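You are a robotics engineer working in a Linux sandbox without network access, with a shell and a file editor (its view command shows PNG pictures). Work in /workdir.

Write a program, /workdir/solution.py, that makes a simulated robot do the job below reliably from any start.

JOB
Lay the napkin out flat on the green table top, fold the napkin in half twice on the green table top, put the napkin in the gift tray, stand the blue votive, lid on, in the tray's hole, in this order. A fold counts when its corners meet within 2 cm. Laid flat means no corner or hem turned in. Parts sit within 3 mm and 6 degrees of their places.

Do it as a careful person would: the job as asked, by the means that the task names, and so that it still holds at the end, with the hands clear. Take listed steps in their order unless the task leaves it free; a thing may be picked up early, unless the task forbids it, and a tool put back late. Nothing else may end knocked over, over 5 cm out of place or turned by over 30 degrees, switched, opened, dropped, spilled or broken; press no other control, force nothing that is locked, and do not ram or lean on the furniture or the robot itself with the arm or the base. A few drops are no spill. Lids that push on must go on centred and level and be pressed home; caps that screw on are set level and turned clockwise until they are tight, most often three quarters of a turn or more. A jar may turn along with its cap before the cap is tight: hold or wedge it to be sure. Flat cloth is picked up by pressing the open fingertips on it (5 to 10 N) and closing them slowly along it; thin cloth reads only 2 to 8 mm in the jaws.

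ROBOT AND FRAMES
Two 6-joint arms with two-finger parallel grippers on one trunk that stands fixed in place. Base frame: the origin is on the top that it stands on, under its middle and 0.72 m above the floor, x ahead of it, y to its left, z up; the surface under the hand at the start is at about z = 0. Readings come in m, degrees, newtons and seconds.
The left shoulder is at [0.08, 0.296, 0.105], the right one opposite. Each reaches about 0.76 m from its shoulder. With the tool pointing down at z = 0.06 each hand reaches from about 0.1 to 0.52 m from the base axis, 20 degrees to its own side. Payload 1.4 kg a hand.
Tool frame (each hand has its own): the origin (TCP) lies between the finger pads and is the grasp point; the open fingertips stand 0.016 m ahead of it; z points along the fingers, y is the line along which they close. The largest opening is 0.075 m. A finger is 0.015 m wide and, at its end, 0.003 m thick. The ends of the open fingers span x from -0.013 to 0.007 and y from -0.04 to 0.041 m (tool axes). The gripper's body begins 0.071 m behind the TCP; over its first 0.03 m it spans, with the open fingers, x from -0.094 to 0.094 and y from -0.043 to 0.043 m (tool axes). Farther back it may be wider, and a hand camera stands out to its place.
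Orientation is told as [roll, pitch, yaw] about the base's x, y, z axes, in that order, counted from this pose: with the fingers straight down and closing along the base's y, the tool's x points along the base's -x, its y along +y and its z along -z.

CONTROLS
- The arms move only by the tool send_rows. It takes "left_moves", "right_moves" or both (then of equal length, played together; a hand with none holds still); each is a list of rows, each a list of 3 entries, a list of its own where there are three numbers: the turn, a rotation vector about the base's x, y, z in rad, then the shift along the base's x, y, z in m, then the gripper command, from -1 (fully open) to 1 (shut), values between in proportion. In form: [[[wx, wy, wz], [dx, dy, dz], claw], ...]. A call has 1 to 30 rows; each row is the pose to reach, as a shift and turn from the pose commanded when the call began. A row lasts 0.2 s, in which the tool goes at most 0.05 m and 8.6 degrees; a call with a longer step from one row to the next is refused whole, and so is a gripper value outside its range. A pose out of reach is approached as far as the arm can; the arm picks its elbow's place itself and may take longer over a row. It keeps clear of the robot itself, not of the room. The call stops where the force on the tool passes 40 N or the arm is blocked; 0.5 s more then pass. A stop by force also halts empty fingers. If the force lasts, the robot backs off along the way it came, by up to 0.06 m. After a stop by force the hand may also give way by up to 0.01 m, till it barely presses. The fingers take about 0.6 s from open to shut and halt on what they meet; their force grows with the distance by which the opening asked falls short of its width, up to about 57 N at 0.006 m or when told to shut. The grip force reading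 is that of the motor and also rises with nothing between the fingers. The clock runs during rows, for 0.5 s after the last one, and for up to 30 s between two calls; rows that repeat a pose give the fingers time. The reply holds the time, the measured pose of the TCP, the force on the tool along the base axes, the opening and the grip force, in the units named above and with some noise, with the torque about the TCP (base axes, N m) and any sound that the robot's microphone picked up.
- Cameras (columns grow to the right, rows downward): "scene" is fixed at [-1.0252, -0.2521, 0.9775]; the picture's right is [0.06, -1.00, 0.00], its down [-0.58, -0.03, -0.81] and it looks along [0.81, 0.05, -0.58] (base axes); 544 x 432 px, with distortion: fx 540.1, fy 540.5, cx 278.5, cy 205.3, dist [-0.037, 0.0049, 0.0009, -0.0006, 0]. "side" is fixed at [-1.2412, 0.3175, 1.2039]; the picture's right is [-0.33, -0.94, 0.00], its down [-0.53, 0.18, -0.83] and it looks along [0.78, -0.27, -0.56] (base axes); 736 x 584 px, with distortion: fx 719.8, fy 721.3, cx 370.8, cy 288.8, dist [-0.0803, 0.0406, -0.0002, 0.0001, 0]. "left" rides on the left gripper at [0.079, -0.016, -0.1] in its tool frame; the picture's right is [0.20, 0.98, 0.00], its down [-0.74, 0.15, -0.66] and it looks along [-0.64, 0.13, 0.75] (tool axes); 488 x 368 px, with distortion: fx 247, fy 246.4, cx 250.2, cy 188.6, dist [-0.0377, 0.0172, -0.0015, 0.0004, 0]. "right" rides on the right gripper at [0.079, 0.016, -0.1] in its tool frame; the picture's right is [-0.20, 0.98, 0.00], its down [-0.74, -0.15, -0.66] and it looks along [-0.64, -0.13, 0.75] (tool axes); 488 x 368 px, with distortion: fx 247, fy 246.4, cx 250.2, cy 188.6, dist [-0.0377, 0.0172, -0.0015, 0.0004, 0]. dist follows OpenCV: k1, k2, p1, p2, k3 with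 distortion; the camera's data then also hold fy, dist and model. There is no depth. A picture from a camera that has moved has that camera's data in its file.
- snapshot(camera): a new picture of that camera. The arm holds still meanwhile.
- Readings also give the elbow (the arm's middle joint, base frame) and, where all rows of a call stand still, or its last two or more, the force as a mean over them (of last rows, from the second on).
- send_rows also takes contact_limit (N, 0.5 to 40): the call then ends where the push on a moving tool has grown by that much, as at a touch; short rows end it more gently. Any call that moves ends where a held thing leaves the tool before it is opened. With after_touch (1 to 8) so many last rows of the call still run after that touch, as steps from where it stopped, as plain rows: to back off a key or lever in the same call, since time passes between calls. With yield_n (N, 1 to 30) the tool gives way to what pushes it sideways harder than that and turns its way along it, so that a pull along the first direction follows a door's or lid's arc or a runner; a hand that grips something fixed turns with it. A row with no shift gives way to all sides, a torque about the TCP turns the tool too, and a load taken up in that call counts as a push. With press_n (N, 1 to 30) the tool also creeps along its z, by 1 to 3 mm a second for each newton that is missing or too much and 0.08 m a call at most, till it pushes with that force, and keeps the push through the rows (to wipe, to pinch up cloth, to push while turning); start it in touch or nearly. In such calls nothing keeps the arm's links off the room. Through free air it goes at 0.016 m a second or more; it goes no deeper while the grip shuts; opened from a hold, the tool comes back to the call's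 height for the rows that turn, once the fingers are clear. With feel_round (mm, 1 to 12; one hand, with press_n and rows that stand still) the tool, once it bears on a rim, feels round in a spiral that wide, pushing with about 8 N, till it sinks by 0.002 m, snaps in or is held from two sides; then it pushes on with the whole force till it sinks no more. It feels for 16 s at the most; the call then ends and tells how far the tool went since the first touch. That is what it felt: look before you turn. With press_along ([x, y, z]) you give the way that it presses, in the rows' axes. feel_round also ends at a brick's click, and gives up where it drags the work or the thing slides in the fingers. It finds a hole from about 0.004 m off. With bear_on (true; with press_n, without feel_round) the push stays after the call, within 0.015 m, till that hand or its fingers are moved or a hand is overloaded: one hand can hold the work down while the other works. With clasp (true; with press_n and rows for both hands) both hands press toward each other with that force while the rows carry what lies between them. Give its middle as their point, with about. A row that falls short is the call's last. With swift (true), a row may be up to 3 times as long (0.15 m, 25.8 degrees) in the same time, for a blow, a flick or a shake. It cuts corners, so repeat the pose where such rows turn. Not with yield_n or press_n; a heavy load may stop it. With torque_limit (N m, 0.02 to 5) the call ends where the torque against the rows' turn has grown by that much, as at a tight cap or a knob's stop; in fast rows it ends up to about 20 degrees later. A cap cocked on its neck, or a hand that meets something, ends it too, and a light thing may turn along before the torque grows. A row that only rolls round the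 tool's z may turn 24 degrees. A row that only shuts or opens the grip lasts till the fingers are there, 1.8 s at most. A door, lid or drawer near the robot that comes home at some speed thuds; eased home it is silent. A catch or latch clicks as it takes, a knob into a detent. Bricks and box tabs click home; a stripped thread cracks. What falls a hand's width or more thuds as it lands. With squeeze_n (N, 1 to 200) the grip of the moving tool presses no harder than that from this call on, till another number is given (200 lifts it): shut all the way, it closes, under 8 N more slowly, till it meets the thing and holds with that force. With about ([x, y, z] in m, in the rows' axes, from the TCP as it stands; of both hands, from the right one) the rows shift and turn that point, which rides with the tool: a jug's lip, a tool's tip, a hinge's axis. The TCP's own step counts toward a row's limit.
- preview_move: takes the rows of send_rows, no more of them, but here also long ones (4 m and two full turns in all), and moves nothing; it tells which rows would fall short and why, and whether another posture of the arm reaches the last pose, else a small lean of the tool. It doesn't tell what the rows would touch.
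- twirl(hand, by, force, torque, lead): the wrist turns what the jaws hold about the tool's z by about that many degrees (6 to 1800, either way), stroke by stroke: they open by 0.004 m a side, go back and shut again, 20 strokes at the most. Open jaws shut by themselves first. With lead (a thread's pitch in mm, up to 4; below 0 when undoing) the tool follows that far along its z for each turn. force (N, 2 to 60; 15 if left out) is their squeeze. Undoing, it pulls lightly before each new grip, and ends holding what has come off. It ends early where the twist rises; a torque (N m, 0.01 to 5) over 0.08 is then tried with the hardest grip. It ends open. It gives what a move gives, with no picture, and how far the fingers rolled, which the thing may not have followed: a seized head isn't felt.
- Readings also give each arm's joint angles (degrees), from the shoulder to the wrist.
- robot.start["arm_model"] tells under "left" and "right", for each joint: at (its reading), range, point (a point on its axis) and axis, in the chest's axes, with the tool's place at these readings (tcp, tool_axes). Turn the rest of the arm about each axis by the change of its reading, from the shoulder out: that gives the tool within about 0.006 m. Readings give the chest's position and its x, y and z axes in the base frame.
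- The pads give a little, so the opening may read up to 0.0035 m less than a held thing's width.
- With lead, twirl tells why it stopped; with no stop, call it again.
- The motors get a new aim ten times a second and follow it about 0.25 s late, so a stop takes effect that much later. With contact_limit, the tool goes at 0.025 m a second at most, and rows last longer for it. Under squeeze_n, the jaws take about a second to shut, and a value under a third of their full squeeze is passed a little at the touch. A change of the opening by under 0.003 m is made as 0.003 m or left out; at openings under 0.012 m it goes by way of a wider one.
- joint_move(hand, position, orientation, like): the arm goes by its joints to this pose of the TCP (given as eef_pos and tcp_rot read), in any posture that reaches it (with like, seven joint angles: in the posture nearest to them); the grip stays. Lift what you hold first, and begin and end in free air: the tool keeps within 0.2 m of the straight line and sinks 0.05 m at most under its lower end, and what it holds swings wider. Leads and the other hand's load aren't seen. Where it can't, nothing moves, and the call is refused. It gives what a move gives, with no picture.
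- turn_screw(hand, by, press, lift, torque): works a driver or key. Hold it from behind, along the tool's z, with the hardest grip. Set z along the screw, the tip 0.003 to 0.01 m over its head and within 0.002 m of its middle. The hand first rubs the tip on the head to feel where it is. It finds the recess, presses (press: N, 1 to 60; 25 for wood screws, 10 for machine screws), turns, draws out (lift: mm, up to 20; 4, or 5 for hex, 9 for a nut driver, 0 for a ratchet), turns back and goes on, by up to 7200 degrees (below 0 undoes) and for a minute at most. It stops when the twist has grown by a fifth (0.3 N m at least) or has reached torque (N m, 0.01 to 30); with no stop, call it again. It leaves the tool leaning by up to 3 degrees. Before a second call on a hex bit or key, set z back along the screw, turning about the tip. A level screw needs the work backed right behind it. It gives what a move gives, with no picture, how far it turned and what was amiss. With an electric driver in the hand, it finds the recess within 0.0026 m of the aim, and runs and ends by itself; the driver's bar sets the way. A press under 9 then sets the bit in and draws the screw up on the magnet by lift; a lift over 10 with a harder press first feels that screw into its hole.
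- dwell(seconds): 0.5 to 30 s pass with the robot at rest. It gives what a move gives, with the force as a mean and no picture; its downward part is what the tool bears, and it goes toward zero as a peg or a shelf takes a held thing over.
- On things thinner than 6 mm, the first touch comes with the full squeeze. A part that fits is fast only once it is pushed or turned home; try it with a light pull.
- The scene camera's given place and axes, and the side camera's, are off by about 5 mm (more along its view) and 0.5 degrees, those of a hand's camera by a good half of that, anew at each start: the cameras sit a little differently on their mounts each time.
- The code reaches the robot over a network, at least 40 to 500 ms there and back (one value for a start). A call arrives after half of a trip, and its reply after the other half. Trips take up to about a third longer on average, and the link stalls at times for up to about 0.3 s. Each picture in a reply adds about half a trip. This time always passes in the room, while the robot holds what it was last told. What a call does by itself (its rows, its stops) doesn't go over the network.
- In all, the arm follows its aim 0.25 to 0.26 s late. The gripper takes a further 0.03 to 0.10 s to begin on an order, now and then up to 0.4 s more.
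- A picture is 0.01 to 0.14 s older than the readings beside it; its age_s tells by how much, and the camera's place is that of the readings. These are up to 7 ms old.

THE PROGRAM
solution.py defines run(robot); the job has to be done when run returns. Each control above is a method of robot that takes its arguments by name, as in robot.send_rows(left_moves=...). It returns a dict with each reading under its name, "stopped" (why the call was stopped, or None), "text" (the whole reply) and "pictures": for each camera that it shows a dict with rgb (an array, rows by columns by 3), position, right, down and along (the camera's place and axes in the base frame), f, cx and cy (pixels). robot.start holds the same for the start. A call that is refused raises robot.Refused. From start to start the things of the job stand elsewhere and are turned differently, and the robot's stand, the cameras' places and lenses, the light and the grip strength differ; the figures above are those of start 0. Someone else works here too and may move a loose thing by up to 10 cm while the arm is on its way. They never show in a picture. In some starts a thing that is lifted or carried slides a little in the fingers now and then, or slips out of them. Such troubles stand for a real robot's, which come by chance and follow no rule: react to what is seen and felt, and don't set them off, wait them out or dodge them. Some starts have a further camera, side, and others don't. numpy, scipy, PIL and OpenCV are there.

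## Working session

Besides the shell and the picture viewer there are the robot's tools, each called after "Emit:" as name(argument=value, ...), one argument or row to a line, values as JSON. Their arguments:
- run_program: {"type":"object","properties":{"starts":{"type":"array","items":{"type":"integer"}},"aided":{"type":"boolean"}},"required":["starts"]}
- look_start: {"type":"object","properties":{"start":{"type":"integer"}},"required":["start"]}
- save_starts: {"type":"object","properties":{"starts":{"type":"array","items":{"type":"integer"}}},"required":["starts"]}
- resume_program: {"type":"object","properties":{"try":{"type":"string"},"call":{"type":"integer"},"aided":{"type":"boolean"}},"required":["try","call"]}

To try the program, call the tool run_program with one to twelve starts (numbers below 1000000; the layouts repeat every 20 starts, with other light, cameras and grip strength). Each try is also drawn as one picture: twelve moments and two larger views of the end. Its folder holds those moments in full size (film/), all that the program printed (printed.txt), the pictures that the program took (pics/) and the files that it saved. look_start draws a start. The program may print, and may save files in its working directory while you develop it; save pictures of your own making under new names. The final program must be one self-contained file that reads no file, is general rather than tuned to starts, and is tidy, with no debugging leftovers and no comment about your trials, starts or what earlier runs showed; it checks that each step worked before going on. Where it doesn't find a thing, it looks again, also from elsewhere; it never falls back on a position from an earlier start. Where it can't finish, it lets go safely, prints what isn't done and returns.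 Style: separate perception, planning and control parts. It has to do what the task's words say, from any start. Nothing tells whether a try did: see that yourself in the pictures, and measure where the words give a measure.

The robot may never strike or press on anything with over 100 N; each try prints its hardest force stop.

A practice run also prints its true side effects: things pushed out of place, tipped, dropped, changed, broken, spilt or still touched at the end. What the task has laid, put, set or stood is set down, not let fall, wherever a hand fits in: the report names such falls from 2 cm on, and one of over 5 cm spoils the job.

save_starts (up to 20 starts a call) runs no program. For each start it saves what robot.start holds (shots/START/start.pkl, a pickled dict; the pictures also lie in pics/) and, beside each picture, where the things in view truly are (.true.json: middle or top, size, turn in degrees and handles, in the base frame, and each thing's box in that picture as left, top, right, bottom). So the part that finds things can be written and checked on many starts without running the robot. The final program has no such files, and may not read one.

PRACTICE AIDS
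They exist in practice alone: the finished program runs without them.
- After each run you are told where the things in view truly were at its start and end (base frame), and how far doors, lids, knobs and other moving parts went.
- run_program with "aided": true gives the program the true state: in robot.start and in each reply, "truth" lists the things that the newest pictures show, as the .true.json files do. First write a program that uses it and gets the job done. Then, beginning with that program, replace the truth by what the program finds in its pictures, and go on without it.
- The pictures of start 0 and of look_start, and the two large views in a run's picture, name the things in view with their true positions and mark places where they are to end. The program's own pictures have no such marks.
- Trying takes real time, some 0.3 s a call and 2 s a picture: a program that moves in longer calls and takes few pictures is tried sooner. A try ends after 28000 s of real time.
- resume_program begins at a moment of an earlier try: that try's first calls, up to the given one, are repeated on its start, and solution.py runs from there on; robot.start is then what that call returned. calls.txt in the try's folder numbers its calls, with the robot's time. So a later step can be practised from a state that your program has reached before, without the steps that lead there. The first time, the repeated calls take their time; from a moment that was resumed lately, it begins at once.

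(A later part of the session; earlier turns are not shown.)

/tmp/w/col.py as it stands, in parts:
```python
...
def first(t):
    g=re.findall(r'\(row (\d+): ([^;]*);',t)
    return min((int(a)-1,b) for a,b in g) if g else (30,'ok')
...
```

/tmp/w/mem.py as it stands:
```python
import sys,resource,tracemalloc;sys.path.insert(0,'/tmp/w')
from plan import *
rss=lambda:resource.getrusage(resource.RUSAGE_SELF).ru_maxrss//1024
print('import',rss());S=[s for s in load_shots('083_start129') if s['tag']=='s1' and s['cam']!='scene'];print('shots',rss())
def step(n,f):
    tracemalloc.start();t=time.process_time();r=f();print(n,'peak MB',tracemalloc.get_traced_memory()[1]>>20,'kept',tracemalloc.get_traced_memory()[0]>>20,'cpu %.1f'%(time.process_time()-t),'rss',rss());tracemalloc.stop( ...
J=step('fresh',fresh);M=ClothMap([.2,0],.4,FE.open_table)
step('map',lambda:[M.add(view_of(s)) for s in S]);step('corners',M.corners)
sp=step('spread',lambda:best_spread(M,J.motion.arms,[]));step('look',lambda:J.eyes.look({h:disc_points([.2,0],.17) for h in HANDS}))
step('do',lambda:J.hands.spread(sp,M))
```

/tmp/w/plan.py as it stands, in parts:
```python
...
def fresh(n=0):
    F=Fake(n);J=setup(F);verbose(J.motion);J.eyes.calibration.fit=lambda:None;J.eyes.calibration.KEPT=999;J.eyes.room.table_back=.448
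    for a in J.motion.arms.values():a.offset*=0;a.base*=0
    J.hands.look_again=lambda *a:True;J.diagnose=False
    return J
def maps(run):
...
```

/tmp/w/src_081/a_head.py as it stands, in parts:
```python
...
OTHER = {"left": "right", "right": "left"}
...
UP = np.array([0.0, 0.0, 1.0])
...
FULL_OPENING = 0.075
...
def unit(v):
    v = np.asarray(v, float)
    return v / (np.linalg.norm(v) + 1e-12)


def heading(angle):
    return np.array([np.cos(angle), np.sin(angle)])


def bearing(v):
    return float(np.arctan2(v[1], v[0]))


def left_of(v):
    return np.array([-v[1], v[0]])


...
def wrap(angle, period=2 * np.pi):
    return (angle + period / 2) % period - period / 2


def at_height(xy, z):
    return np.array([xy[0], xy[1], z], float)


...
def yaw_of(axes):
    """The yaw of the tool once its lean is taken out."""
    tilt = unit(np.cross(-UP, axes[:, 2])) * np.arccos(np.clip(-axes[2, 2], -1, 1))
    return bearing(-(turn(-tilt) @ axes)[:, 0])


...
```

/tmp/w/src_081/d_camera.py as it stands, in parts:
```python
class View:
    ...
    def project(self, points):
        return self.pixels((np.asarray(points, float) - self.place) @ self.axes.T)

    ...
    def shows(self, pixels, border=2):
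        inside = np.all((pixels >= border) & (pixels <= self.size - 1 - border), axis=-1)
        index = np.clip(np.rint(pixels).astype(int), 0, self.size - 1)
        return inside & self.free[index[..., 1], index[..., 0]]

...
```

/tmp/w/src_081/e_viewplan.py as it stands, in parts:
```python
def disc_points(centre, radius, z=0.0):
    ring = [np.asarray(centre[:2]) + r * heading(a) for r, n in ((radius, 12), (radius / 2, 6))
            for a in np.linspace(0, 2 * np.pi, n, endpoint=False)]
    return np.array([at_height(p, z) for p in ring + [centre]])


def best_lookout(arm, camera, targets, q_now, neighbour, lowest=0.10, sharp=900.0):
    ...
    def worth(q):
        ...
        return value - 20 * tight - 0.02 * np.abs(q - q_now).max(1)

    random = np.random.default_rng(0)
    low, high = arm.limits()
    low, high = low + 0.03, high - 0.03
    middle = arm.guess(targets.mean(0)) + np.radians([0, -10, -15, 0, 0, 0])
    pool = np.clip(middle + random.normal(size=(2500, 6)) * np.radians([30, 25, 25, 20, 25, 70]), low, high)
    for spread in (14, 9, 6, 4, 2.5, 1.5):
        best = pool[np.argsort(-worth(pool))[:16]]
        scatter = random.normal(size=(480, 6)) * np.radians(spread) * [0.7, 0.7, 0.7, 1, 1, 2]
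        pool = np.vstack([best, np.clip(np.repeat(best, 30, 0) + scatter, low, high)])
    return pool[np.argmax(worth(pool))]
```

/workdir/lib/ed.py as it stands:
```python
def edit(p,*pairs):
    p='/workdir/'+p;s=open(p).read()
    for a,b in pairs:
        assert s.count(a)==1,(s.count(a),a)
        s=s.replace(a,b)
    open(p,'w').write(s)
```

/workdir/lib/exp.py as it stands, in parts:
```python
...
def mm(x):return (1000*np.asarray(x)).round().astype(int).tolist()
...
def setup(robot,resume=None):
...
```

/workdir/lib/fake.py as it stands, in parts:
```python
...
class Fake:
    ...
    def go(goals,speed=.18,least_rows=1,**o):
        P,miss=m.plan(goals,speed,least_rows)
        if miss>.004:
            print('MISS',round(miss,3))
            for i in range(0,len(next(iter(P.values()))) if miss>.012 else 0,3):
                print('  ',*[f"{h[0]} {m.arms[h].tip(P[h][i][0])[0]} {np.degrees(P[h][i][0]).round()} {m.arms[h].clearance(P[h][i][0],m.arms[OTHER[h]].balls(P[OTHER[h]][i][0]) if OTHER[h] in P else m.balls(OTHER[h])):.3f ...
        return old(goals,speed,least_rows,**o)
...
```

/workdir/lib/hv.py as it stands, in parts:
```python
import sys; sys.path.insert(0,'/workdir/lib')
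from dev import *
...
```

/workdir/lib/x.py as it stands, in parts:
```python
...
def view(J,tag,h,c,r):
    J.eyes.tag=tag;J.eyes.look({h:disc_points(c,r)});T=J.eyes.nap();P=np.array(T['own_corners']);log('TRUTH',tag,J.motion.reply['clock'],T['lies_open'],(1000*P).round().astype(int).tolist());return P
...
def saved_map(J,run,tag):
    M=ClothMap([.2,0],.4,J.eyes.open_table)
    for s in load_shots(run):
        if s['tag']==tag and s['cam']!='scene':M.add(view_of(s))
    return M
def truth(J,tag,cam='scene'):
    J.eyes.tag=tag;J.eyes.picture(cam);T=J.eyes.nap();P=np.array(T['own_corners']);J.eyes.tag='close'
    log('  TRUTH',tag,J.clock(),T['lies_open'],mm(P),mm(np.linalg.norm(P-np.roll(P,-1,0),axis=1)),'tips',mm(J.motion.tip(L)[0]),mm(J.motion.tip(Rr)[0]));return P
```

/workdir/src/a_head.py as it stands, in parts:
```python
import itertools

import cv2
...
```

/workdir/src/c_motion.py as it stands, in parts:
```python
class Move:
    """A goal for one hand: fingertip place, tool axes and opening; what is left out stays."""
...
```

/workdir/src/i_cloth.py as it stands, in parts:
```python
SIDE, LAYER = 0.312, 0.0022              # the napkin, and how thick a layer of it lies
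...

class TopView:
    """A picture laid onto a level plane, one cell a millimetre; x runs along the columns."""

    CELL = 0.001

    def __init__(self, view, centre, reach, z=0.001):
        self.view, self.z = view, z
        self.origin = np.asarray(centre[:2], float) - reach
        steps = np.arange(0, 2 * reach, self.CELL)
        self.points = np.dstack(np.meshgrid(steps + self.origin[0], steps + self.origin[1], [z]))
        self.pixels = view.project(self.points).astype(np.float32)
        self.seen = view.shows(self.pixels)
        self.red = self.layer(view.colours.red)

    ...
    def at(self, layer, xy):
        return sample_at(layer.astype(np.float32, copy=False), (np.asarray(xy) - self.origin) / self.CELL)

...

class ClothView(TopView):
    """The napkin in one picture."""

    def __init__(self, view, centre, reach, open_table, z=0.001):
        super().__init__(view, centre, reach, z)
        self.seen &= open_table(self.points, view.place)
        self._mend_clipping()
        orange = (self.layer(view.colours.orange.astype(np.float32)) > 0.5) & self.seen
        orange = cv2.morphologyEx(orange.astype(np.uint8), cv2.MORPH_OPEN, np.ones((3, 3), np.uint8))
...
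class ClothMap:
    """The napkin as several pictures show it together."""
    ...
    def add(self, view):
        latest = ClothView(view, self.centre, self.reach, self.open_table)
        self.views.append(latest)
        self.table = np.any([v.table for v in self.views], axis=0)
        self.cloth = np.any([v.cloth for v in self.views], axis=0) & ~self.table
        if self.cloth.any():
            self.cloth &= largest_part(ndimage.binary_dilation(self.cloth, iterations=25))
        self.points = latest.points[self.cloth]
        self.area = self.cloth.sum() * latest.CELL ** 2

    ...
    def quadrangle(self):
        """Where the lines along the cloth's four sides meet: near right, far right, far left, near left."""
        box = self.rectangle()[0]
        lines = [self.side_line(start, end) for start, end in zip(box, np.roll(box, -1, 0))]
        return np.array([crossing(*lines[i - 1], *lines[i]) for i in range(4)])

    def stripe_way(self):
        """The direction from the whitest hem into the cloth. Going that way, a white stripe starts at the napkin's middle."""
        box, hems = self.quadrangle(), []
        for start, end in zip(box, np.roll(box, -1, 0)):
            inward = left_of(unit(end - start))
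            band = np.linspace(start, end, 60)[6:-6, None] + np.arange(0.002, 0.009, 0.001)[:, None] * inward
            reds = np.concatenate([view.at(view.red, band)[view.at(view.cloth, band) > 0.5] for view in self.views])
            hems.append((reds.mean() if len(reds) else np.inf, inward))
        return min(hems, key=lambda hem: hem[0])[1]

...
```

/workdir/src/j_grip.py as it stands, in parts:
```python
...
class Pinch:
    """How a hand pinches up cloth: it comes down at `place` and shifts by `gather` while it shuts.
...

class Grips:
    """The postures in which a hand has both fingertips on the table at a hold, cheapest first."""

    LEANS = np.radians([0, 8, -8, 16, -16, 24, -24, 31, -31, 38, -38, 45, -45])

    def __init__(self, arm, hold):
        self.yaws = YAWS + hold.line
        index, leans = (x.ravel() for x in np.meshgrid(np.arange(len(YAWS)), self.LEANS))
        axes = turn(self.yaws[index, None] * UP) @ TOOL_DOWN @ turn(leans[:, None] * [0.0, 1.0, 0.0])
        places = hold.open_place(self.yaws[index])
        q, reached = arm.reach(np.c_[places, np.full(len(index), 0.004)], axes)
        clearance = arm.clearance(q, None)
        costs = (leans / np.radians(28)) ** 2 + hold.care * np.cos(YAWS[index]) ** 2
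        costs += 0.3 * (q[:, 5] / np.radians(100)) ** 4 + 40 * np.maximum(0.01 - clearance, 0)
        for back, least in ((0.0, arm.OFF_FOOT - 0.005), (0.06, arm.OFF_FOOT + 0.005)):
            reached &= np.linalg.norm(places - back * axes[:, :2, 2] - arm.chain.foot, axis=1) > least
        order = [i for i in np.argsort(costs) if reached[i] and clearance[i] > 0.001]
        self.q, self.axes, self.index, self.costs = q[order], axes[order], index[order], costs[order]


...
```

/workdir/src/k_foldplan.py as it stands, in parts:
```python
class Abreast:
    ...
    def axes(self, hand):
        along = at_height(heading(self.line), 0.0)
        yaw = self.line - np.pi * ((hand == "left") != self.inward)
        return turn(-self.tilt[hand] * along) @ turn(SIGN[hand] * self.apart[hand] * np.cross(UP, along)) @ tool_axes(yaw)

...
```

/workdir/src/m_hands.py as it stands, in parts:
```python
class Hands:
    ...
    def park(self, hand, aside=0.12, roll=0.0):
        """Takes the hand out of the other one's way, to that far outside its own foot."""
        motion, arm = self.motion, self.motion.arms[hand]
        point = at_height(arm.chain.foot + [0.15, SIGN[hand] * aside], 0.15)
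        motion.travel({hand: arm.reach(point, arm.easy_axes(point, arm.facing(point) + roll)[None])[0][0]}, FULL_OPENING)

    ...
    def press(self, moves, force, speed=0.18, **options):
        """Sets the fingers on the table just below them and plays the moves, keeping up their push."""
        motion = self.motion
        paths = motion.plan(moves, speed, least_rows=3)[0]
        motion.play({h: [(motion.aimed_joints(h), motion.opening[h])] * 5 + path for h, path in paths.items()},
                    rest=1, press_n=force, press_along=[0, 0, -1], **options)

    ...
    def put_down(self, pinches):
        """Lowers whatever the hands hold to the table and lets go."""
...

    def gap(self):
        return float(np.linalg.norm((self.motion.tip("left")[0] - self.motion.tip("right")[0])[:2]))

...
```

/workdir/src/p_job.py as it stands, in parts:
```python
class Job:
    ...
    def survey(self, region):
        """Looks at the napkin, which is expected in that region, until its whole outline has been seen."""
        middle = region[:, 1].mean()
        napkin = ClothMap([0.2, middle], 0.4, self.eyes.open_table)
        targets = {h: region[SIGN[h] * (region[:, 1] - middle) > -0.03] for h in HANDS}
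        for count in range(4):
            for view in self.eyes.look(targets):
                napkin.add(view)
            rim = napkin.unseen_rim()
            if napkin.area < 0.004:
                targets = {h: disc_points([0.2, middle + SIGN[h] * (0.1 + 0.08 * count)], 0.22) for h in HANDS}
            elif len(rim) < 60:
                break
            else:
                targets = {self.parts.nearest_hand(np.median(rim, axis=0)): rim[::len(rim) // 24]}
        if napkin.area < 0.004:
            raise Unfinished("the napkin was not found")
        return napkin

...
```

```bash
cd /workdir; cp -r src /tmp/w/src_083; cat > /tmp/w/e1.py <<'EOF'
import sys;sys.path.insert(0,'/workdir/lib')
from ed import edit
edit('src/a_head.py',("import itertools\n","import functools\nimport itertools\n"))
edit('src/i_cloth.py',
('''class TopView:
''','''@functools.lru_cache(maxsize=2)
def level_grid(x, y, reach_x, reach_y, z, cell):
    steps = [np.arange(middle - reach, middle + reach - cell / 2, cell) for middle, reach in ((x, reach_x), (y, reach_y))]
    return np.dstack(np.meshgrid(*steps, [z])).astype(np.float32)


class TopView:
'''),
('''        steps = np.arange(0, 2 * reach, self.CELL)
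        self.points = np.dstack(np.meshgrid(steps + self.origin[0], steps + self.origin[1], [z]))
        self.pixels = view.project(self.points).astype(np.float32)
        self.seen = view.shows(self.pixels)
''','''        self.points = level_grid(*centre[:2], *np.broadcast_to(reach, 2), z, self.CELL)
        bands = np.array_split(self.points, 8)        # to spare memory
        self.pixels = np.concatenate([view.project(band).astype(np.float32) for band in bands])
        self.seen = view.shows(self.pixels)
'''),
("        self.points = latest.points[self.cloth]\n","        self.points = latest.points[self.cloth].astype(float)\n"),
('''    def stripe_way(self):''','''    def flaws(self):
        """For a napkin that lies nearly open: the corners that are not out and flat, the worst first."""
        box, corners, found = self.quadrangle(), self.corners(), []
        for i, vertex in enumerate(box):
            inward = unit(unit(box[(i + 1) % 4] - vertex) + unit(box[i - 1] - vertex))
            depths = np.arange(-0.02, 0.08, 0.001)
            lines = vertex + depths[:, None, None] * inward + np.linspace(-0.004, 0.004, 3)[:, None] * left_of(inward)
            depth = depths[np.argmax(self.views[0].at(self.cloth, lines).max(1) > 0.5)]
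            score = max((c.score for c in corners if np.linalg.norm(c.point - vertex) < 0.02), default=0.0)
            if score < 0.3:
                found.append(Flaw(vertex, inward, depth))
        return sorted(found, key=lambda flaw: -flaw.depth)

    def stripe_way(self):'''),
('''class ClothView(TopView):''','''class Flaw:
    """A corner that should reach to `vertex`, while the cloth begins only `depth` from there."""

    def __init__(self, vertex, inward, depth):
        self.vertex, self.inward, self.depth = vertex, inward, depth


class ClothView(TopView):'''))
edit('src/p_job.py',("ClothMap([0.2, middle], 0.4, self.eyes.open_table)","ClothMap([0.2, middle], (0.26, 0.38), self.eyes.open_table)"))
s=open('src/k_flatplan.py').read()
s+='''

class Comb:
    """Opens a corner that is turned in. A hand pinches the cloth behind the flap and lifts it, so that the flap springs
    down, and draws the flap's tip over the table. Then the outer finger wipes over it, and both draw the corner back out."""

    OPENING, LIFT, SWEEP = 0.034, 0.028, 0.025

    def __init__(self, flaw, arms):
        self.flaw, self.cost = flaw, np.inf
        self.ear = flaw.depth + np.clip(flaw.depth + 0.004, 0.016, 0.034)        # from the corner to the outer finger
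        outer = flaw.vertex + self.ear * flaw.inward
        for hand, arm in arms.items():
            hold = Across(outer, bearing(flaw.inward), self.OPENING)
            grips = Grips(arm, hold)
            if len(grips.q) and grips.costs[0] < self.cost:
                self.cost, self.hand, self.pinch = grips.costs[0], hand, hold.pinch(grips.axes[0])
        if np.isfinite(self.cost):
            self.inward = at_height(unit(self.pinch.gather), 0.0)

    def sweep(self, start):
        """From where the hand has shut."""
        return [Move(start - 0.008 * self.inward + UP * self.LIFT), Move(start + self.SWEEP * self.inward + UP * 0.002)]

    def wipe(self, start):
        """From where the sweep has ended."""
        wipe = min(self.ear - 0.005, FULL_OPENING - self.OPENING)
        undone = start + self.OPENING / 2 * self.inward
        wiped = undone - wipe / 2 * self.inward
        return [Move(undone, opening=self.OPENING), Move(wiped, opening=self.OPENING + wipe),
                Move(wiped - (self.SWEEP + 0.75 * self.OPENING + 0.003) * self.inward)]
'''
open('src/k_flatplan.py','w').write(s)
edit('src/j_grip.py',('''class Grips:''','''class Across:
    """A place to pinch the cloth with the outer finger on `point` and the other one from there along `line`, or nearly so."""

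    care = 9.0

    def __init__(self, point, line, opening):
        self.point, self.line, self.opening = point, line, opening

    def gather(self, yaw):
        closing = np.stack([-np.sin(yaw), np.cos(yaw)], -1)
        return self.opening / 2 * closing * np.sign(closing @ heading(self.line))[..., None]

    def open_place(self, yaw):
        return self.point + self.gather(yaw)

    def pinch(self, axes, share=0.5):
        yaw = yaw_of(axes)
        return Pinch(self.open_place(yaw), axes, self.opening, share * self.gather(yaw))


class Grips:'''))
edit('src/m_hands.py',('''    def gap(self):''','''    def comb(self, comb, napkin):
        motion, hand = self.motion, comb.hand
        self.park(OTHER[hand])
        if not self.pinch({hand: comb.pinch}, napkin, tries=2) or motion.go({hand: comb.sweep(motion.aim(hand)[0])}, speed=0.05):
            return self.put_down({hand: comb.pinch})
        self.press({hand: comb.wipe(motion.aim(hand)[0])}, self.RELEASE_PRESS, speed=0.07)

    def gap(self):'''))
EOF
python /tmp/w/e1.py; cat lib/x.py lib/hv.py; python /tmp/w/mem.py; cat > /tmp/w/plan3.py <<'EOF'
import sys;sys.path.insert(0,'/tmp/w')
from plan import *
open('log.txt','w')
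for t,M in maps(sys.argv[1]):
    if M.area<.8*SIDE**2:continue
    for f in M.flaws():
        J=fresh();c=Comb(f,J.motion.arms);print(t,mm(f.vertex),mm(f.depth),'cost %.2f'%c.cost,end=' ')
        if np.isfinite(c.cost):J.hands.comb(c,M);print(c.hand,'lean %.0f off %.0f'%(np.degrees(np.arcsin(c.pinch.axes[2,0])),np.degrees(wrap(bearing(c.inward)-bearing(f.inward)))),J.clock())
        else:print()
print(''.join(l for l in open('log.txt') if 'OK' not in l and 'down' not in l))
EOF
python /tmp/w/plan3.py 083_start134
```

```text
"""helpers for single experiments"""
from exp import *
def nap(e,cam='scene'):
    e.picture(cam);T=e.nap();P=np.array(T['own_corners']);log('TRUTH',e.tag,e.motion.reply['clock'],T['lies_open'],(1000*P).round().astype(int).tolist());return P
def drag(J,strokes,force=3,yaws=None):
    m,H=J.motion,J.hands
    for h,(a,b) in strokes.items():
        p=at_height(a,.05);arm=m.arms[h];ax=arm.easy_axes(p,arm.facing(p) if yaws is None else yaws[h])
        q,_=arm.follow(p+UP*.04,ax,arm.reach(p,ax[None])[0][0],m.balls(OTHER[h]));m.travel({h:q},0.0,floor=.06)
    m.go({h:Move(at_height(a,.014)) for h,(a,b) in strokes.items()},speed=.12)
    H.touch_down({h:a for h,(a,b) in strokes.items()})
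    H.press({h:[Move(at_height(b,m.aim(h)[0][2]))] for h,(a,b) in strokes.items()},force)
    for h in strokes:say(m,h,'dragged')
    m.go({h:Move(m.aim(h)[0]+UP*.06) for h in strokes},speed=.12)
def view(J,tag,h,c,r):
    J.eyes.tag=tag;J.eyes.look({h:disc_points(c,r)});T=J.eyes.nap();P=np.array(T['own_corners']);log('TRUTH',tag,J.motion.reply['clock'],T['lies_open'],(1000*P).round().astype(int).tolist());return P
def grip_at(J,h,hold,yaw):
    g=Grips(J.motion.arms[h],hold,np.array([yaw]),None);return g.q[0]
def corner_hold(P,i,margin=.01):
    inw=unit(unit(P[(i+1)%4]-P[i])+unit(P[(i-1)%4]-P[i]));return Hold(P[i],bearing(inw),0,margin)
def shot(J,tag,*hs):
    J.eyes.tag=tag
    for h in hs:J.eyes.picture(h)
    T=J.eyes.nap();P=np.array(T['own_corners']);log('TRUTH',tag,J.motion.reply['clock'],T['lies_open'],(1000*P).round().astype(int).tolist());J.eyes.tag='close';return P
def post(J,h,p,ax):
    q,ok=J.motion.arms[h].reach(at_height(p,.004),ax[None]);assert ok[0],(h,p);return q[0]
def iron(J,h,corner,inw,yaw,depth=.05,force=3):
    m,H=J.motion,J.hands;a=corner+depth*heading(inw);ax=tool_axes(yaw);q=post(J,h,a,ax)
    above,_=m.arms[h].follow(at_height(a,.08),ax,q,m.balls(OTHER[h]));m.travel({h:above},0.0,floor=.07)
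    m.go({h:Move(at_height(a,.012),ax)},speed=.12);H.touch_down({h:a});z=m.aim(h)[0][2]
    H.press({h:[Move(at_height(a-s*.0375*heading(inw),z),opening=.075*s) for s in(.33,.66,1)]},force);say(m,h,'ironed')
    m.go({h:Move(m.aim(h)[0]+UP*.08)},speed=.15)
def mid_pinch(J,pts,axs,opening=.036,force=6):
    m,H=J.motion,J.hands
    for h in pts:
        q=post(J,h,pts[h],axs[h]);above,miss=m.arms[h].follow(at_height(pts[h],.08),axs[h],q,m.balls(OTHER[h]));m.travel({h:above},opening,floor=.07)
    m.go({h:Move(at_height(pts[h],.014),axs[h]) for h in pts},speed=.12)
    for h in pts:H.touch_down({h:pts[h]})
    H.press({h:[Move(opening=opening/2),Move(opening=0)] for h in pts},force)
    for h in pts:say(m,h,'pinched')

def both_views(J,tag,c=(.215,0),r=.16):
    J.eyes.tag=tag;J.eyes.look({h:np.array([[c[0]+a*r,c[1]+SIGN[h]*b*r,0] for a,b in[(-1,0),(-1,.5),(-1,1),(-.5,1),(0,1),(.5,1),(1,1),(1,.5),(1,0),(0,.3)]]) for h in HANDS})
    T=J.eyes.nap();P=np.array(T['own_corners']);log('TRUTH',tag,J.motion.reply['clock'],T['lies_open'],(1000*P).round().astype(int).tolist(),(1000*np.linalg.norm(P-np.roll(P,1,0),axis=1)).round());J.eyes.tag='close';return P
def press(J,moves,force,settle=5,**o):
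    m=J.motion;paths,_=m.plan(moves,least_rows=3)
    return m.play({h:[(m.aimed_joints(h),m.opening[h])]*settle+p for h,p in paths.items()},rest=1,press_n=force,press_along=[0,0,-1],**o)
def pinch2(J,starts,ends,axs,opening=.036,force=6,**o):
    m=J.motion;qs={}
    for h in starts:
        qs[h],_=m.arms[h].follow(at_height(starts[h],.07),axs[h],post(J,h,starts[h],axs[h]),None)
    m.travel(qs,opening,floor=.06)
    m.go({h:[Move(tip_over(starts[h],.02,axs[h]),axs[h]),Move(tip_over(starts[h],.006,axs[h]))] for h in starts},speed=.12,least_rows=2)
    for h in starts:say(m,h,'down')
    press(J,{h:[Move(m.aim(h)[0]+at_height(ends[h]-starts[h],0)*s,opening=opening*(1-s)) for s in(.5,1)] for h in starts},force,**o)
    for h in starts:say(m,h,'pinched')
def lean_axes(yaw,apart,toward):
    """lean `apart` about the closing axis, then lean toward"""
    return turn([toward[1],-toward[0],0.])@turn(yaw*UP)@TOOL_DOWN@turn([0,apart,0])
def fold1(J,P,bias=.003):
    m=J.motion
    a,b=(P[1]+P[2])/2,(P[0]+P[3])/2;d=unit(a-b);line=bearing(d);near=heading(line+np.pi/2)
    pts={L:a-.018*d+bias*near,Rr:b+.018*d+bias*near};yaws={L:line-np.pi,Rr:line};AP=-.2
    pinch2(J,pts,pts,{h:lean_axes(yaws[h],AP,(0,0)) for h in HANDS})
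    t={h:m.tip(h)[0] for h in HANDS};c0=(t[L]+t[Rr])[:2]/2;half=np.linalg.norm(t[L]-t[Rr])/2+.003
    def at(c,z,sw=0,lean=0):
        return {h:Move(at_height(c+SIGN[h]*half*heading(line+sw),z),lean_axes(yaws[h]+sw,AP,heading(line+sw-np.pi/2)*lean)) for h in HANDS}
    def thru(*st,**o):return m.go({h:[s[h] for s in st] for h in HANDS},**o)
    sw=R(90)-line;X=lambda x:np.array([x,0.])
    thru(at(c0,.1),at(X(.25),.165,sw,.3),at(X(.335),.16,sw,.6),speed=.15,rest=2);shot(J,'top',L)
    thru(at(X(.30),.125,sw,.6),at(X(.175),.025,sw,.3),at(X(.15),.012,sw,0),speed=.15)
    return half
def fold2(J,c,yaw=0,bias=.007,op=.06):
    m=J.motion;c=np.array(c)+[0,bias]
    pinch2(J,{Rr:c},{Rr:c},{Rr:tool_axes(yaw)},opening=op)
def tighten(J,hs):
    m=J.motion
    for _ in range(3):
        weak=[h for h in hs if m.reading(h,'gripper_force')<35]
        if not weak:break
        m.play({h:[(m.aimed_joints(h),o) for o in(.00375,0,0)] for h in weak})
        for h in weak:say(m,h,'tightened')
def box_of(J,v,c):
    M=ClothMap(c,.25,J.eyes.open_table);M.add(v);b,f=M.rectangle();log('box',(1000*b).round().tolist(),round(f,2),(1000*np.linalg.norm(b-np.roll(b,1,0),axis=1)).round());return b
import os
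def variant(name):
    n=0
    while True:
        try: os.makedirs(f'/workdir/data/var/{name}/{n}');log('VARIANT',n);return n
        except FileExistsError: n+=1
def pair_at(c,line,half,z,apart,tilt=0,yawoff=None):
    """hands on a line through c; left at the + end. tilt: fingers point to the right of the line"""
    out={}
    for h in HANDS:
        g=lambda v:v[h] if isinstance(v,dict) else v
        yaw=line-(np.pi if h==L else 0)+(g(yawoff) if yawoff else 0)
        out[h]=Move(at_height(np.asarray(c)+SIGN[h]*half*heading(line),z),lean_axes(yaw,-g(apart),heading(line-np.pi/2)*g(tilt)))
    return out
def thru(m,*st,**o):
    r=m.go({h:[s[h] for s in st] for h in HANDS},**o)
    if r:log('thru',r)
def report(m,tag,want=None):
    log(tag,'room %.3f'%m.arms[L].room_beside(m.aimed_joints(L),m.balls(Rr)),*[f"{h[0]} {m.aim(h)[0]} z{m.aim(h)[1][:,2]} q{np.degrees(m.aimed_joints(h)).round().astype(int)} dev{np.degrees(np.linalg.norm(turn_vector(want[h].axes@m.aim(h)[1].T))).round() if want else ''}" for h in HANDS])
def at_pt(m,h,p,yaw,extra=(0,0)):
    """easy axes plus an extra lean"""
    p=np.array(p,float);ax=m.arms[h].easy_axes(p,yaw);return Move(p,turn([extra[1],-extra[0],0.])@ax)
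def unpinch(J,shifts,opening=.05,force=3):
    m=J.motion
    press(J,{h:[Move(m.aim(h)[0]+at_height(d,0)*opening/2*s,opening=opening*s) for s in(.4,.7,1)] for h,d in shifts.items()},force)
    m.go({h:Move(m.aim(h)[0]+UP*.05) for h in shifts},speed=.15)
def tight2(J,h,fake=False):
    m=J.motion
    for k in range(3):
        if fake or m.reading(h,'opening')<.004:return True
        o=m.reading(h,'opening')+.003+.003*k
        m.go({h:[Move(m.aim(h)[0]+UP*.001,opening=o),Move(opening=0)]},least_rows=2);say(m,h,'tightened')
    return m.reading(h,'opening')<.004
def saved_map(J,run,tag):
    M=ClothMap([.2,0],.4,J.eyes.open_table)
    for s in load_shots(run):
        if s['tag']==tag and s['cam']!='scene':M.add(view_of(s))
    return M
def truth(J,tag,cam='scene'):
    J.eyes.tag=tag;J.eyes.picture(cam);T=J.eyes.nap();P=np.array(T['own_corners']);J.eyes.tag='close'
    log('  TRUTH',tag,J.clock(),T['lies_open'],mm(P),mm(np.linalg.norm(P-np.roll(P,-1,0),axis=1)),'tips',mm(J.motion.tip(L)[0]),mm(J.motion.tip(Rr)[0]));return P
import sys; sys.path.insert(0,'/workdir/lib')
from dev import *
# usage: hv.py cols scale run[:tagprefix] ...   crops of hand pictures round the fingertips
cols,sc=int(sys.argv[1]),float(sys.argv[2]);ims=[]
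for a in sys.argv[3:]:
    r,_,sel=a.partition(':')
    for s in load_shots(r):
        if s['cam'] in HANDS and s['tag'].startswith(tuple(sel.split(','))):
            im=cv2.getRectSubPix(s['pic']['rgb'],(220,170),(250.,190.));im=cv2.resize(im,None,fx=sc,fy=sc,interpolation=cv2.INTER_CUBIC)
            T=truth_of(s);v=view_of(s)
            for i,p in enumerate(T['own_corners'] if T else []):
                u=((v.project(np.array(p))-[140.5,105.5])*sc)
                if np.all(np.abs(u)<2000):cv2.circle(im,tuple(u.astype(int).tolist()),2,(0,0,255),-1)
            cv2.putText(im,f"{r[9:]} {s['tag']} {s['cam'][0]} t{s['state']['clock']:.0f}",(3,12),0,.45,(255,255,0),1);ims.append(im)
ims+=[0*ims[0]]*(-len(ims)%cols);cv2.imwrite('/workdir/view/b.png',np.vstack([np.hstack(ims[i:i+cols]) for i in range(0,len(ims),cols)])[...,::-1])
import 84
shots 95
fresh peak MB 34 kept 10 cpu 0.3 rss 124
map peak MB 68 kept 52 cpu 0.4 rss 183
corners peak MB 2 kept 0 cpu 0.0 rss 183
spread peak MB 41 kept 0 cpu 0.3 rss 205
look peak MB 93 kept 11 cpu 1.0 rss 269
do peak MB 0 kept 0 cpu 3.7 rss 269
s2 [245, -226] 36 cost 0.00 right lean 0 off 0 t17 #7
s2 [62, 119] 26 cost 0.34 right lean 16 off 0 t19 #7
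s2 [-6, -177] 23 cost 2.48 left lean -8 off 30 t17 #7
s3 [378, 114] 18 cost 1.88 left lean -38 off 0 t16 #7
s3 [54, -161] 16 cost 0.01 right lean 0 off 0 t19 #7
s3 [78, 138] 12 cost 0.02 left lean 0 off -0 t18 #7
s4 [66, 151] 14 cost 0.00 right lean 0 off 0 t19 #7
s5 [28, -156] 24 cost 0.14 left lean 8 off 0 t17 #7
s5 [330, 169] 11 cost 0.72 right lean -8 off -15 t21 #7
s6 [330, 173] 20 cost 0.08 right lean 0 off 0 t20 #7
s7 [64, 146] 5 cost 0.01 left lean 0 off 0 t18 #7
s8 [91, -149] 9 cost 0.00 left lean 0 off -0 t17 #7
s8 [109, 149] 3 cost 0.01 right lean 0 off 0 t20 #7
s9 [368, 104] 17 cost 0.96 right lean 0 off -15 t21 #7
s9 [27, -129] 13 cost 0.33 right lean -16 off 0 t19 #7
s9 [313, -169] -2 cost 0.64 right lean -16 off 0 t18 #7
```

```bash
cd /workdir; python - <<'EOF'
import sys;sys.path.insert(0,'/workdir/lib')
from ed import edit
edit('src/e_viewplan.py',("        best = pool[np.argsort(-worth(pool))[:16]]\n","        best = pool[np.argsort(-np.concatenate([worth(part) for part in np.array_split(pool, 1 + len(pool) // 500)]))[:16]]\n"))
EOF
cat >> lib/x.py <<'EOF'
def comb_steps(J,c,M,tag):
    m,H,h=J.motion,J.hands,c.hand
    log('COMB',h,mm(c.flaw.vertex),mm(c.flaw.depth),'ear',mm(c.ear));H.park(OTHER[h])
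    if not H.pinch({h:c.pinch},None,tries=2):return
    truth(J,tag+'p',h)
    for i,mv in enumerate(c.sweep(m.aim(h)[0])):m.go({h:mv},speed=.05);truth(J,tag+'s%d'%i,h)
    H.press({h:c.wipe(m.aim(h)[0])},H.RELEASE_PRESS,speed=.07);truth(J,tag+'w',h)
EOF
cat > solution.py <<'EOF'
import sys; sys.path.insert(0,'/workdir/lib')
from x import *
def run(robot):
    J=setup(robot,'083_start134');M=saved_map(J,'083_start134','s3');F=M.flaws()
    for i in (1,0):comb_steps(J,Comb(F[i],J.motion.arms),M,'c%d'%i)
    J.survey(disc_points([.22,-.02],.2))
EOF
```

```text
(no output)
```

Emit:
resume_program(
  try="083_start134",
  call=56,
  aided=true,
)

```text
start 134: the program ran to its end; ended at 212 s after 30 calls; force stops 0; side effects: none; picture: runs/084_start134/film.png
truly, at the start (base frame, m): napkin middle [0.154, -0.04, 0.018], its own corners [[0.105, 0.036, 0.001], [0.201, 0.016, 0.006], [0.183, -0.106, 0.037], [0.167, 0.019, 0.046]], 22% lying open; green table top top [0.198, -0.32, 0.0], turned 90.0 degrees; gift tray top [0.21, -0.707, 0.005], turned 90.0 degrees; votive candle middle [0.025, -0.567, 0.027], turned -104.0 degrees; votive lid middle [0.026, -0.754, 0.015], turned -2.0 degrees; gift tray middle [0.21, -0.67, 0.014], turned -90.0 degrees; door lever middle [0.472, 0.561, 0.301], turned to -0.0 degrees (shut 0.0, open 40.0)
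truly, at the end (base frame, m): napkin middle [0.159, -0.072, 0.002], its own corners [[0.029, 0.089, 0.01], [0.064, -0.173, 0.001], [0.296, -0.242, 0.001], [0.302, 0.046, 0.023]], 89% lying open; green table top top [0.198, -0.32, 0.0], turned 90.0 degrees; gift tray top [0.21, -0.707, 0.005], turned 90.0 degrees; votive candle middle [0.025, -0.567, 0.027], turned -104.0 degrees; votive lid middle [0.026, -0.754, 0.015], turned -2.0 degrees
truly, parts that move: door lever turns from 0 (shut) to 40 (open) degrees: -0 at the start, -0 to -0 on the way, -0 at the end
```

```bash
cd /workdir; r=$(ls runs | tail -1); grep -v down runs/$r/log.txt | cut -c1-200; python lib/hv.py 4 2 $r:c0,c1
```

```text
COMB right [54, -161] 16 ear 36
   pinch r t164 #6 [95, -127] lean 0 yaw 129 tip [99, -129, 4] 0.0016 tilt 1.2 OK
  TRUTH c1p t164 #7 0.91 [[85, 132, 9], [110, -141, 0], [352, -199, 1], [356, 90, 23]] [274, 249, 290, 275] tips [215, 422, 149] [100, -128, 4]
  TRUTH c1s0 t167 #9 0.91 [[84, 132, 9], [107, -130, 5], [345, -203, 1], [354, 86, 23]] [263, 249, 290, 274] tips [215, 422, 149] [95, -127, 30]
  TRUTH c1s1 t169 #11 0.87 [[84, 132, 9], [116, -128, 1], [345, -203, 1], [354, 86, 23]] [262, 241, 290, 274] tips [215, 422, 149] [121, -107, 4]
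  TRUTH c1w t174 #13 0.89 [[29, 89, 10], [61, -174, 1], [296, -241, 1], [302, 46, 23]] [265, 244, 288, 277] tips [215, 422, 149] [86, -136, 6]
COMB left [378, 114] 18 ear 40
   EMPTY left tilt 3.7 [332, 65, 5] 0.0 [-4.6, 4.3, 8.2]
   EMPTY left tilt 3.2 [330, 65, 5] 0.0 [-1.4, 3.6, 7.6]
   pinch l t200 #25 [335, 77] lean -38 yaw -49 tip [330, 65, 5] 0.0 tilt 3.2 FAIL
SURVEY s0 t211 #30 views 3 area 0.90 [281, 312, 342, 323] 0.89 0.95O1:2 0.68W1:0 0.42O0:- 0.29O0:- 0.12O1:0
    true [[29, 89, 10], [64, -173, 1], [296, -242, 1], [302, 46, 23]] [264, 242, 289, 277] 425
```

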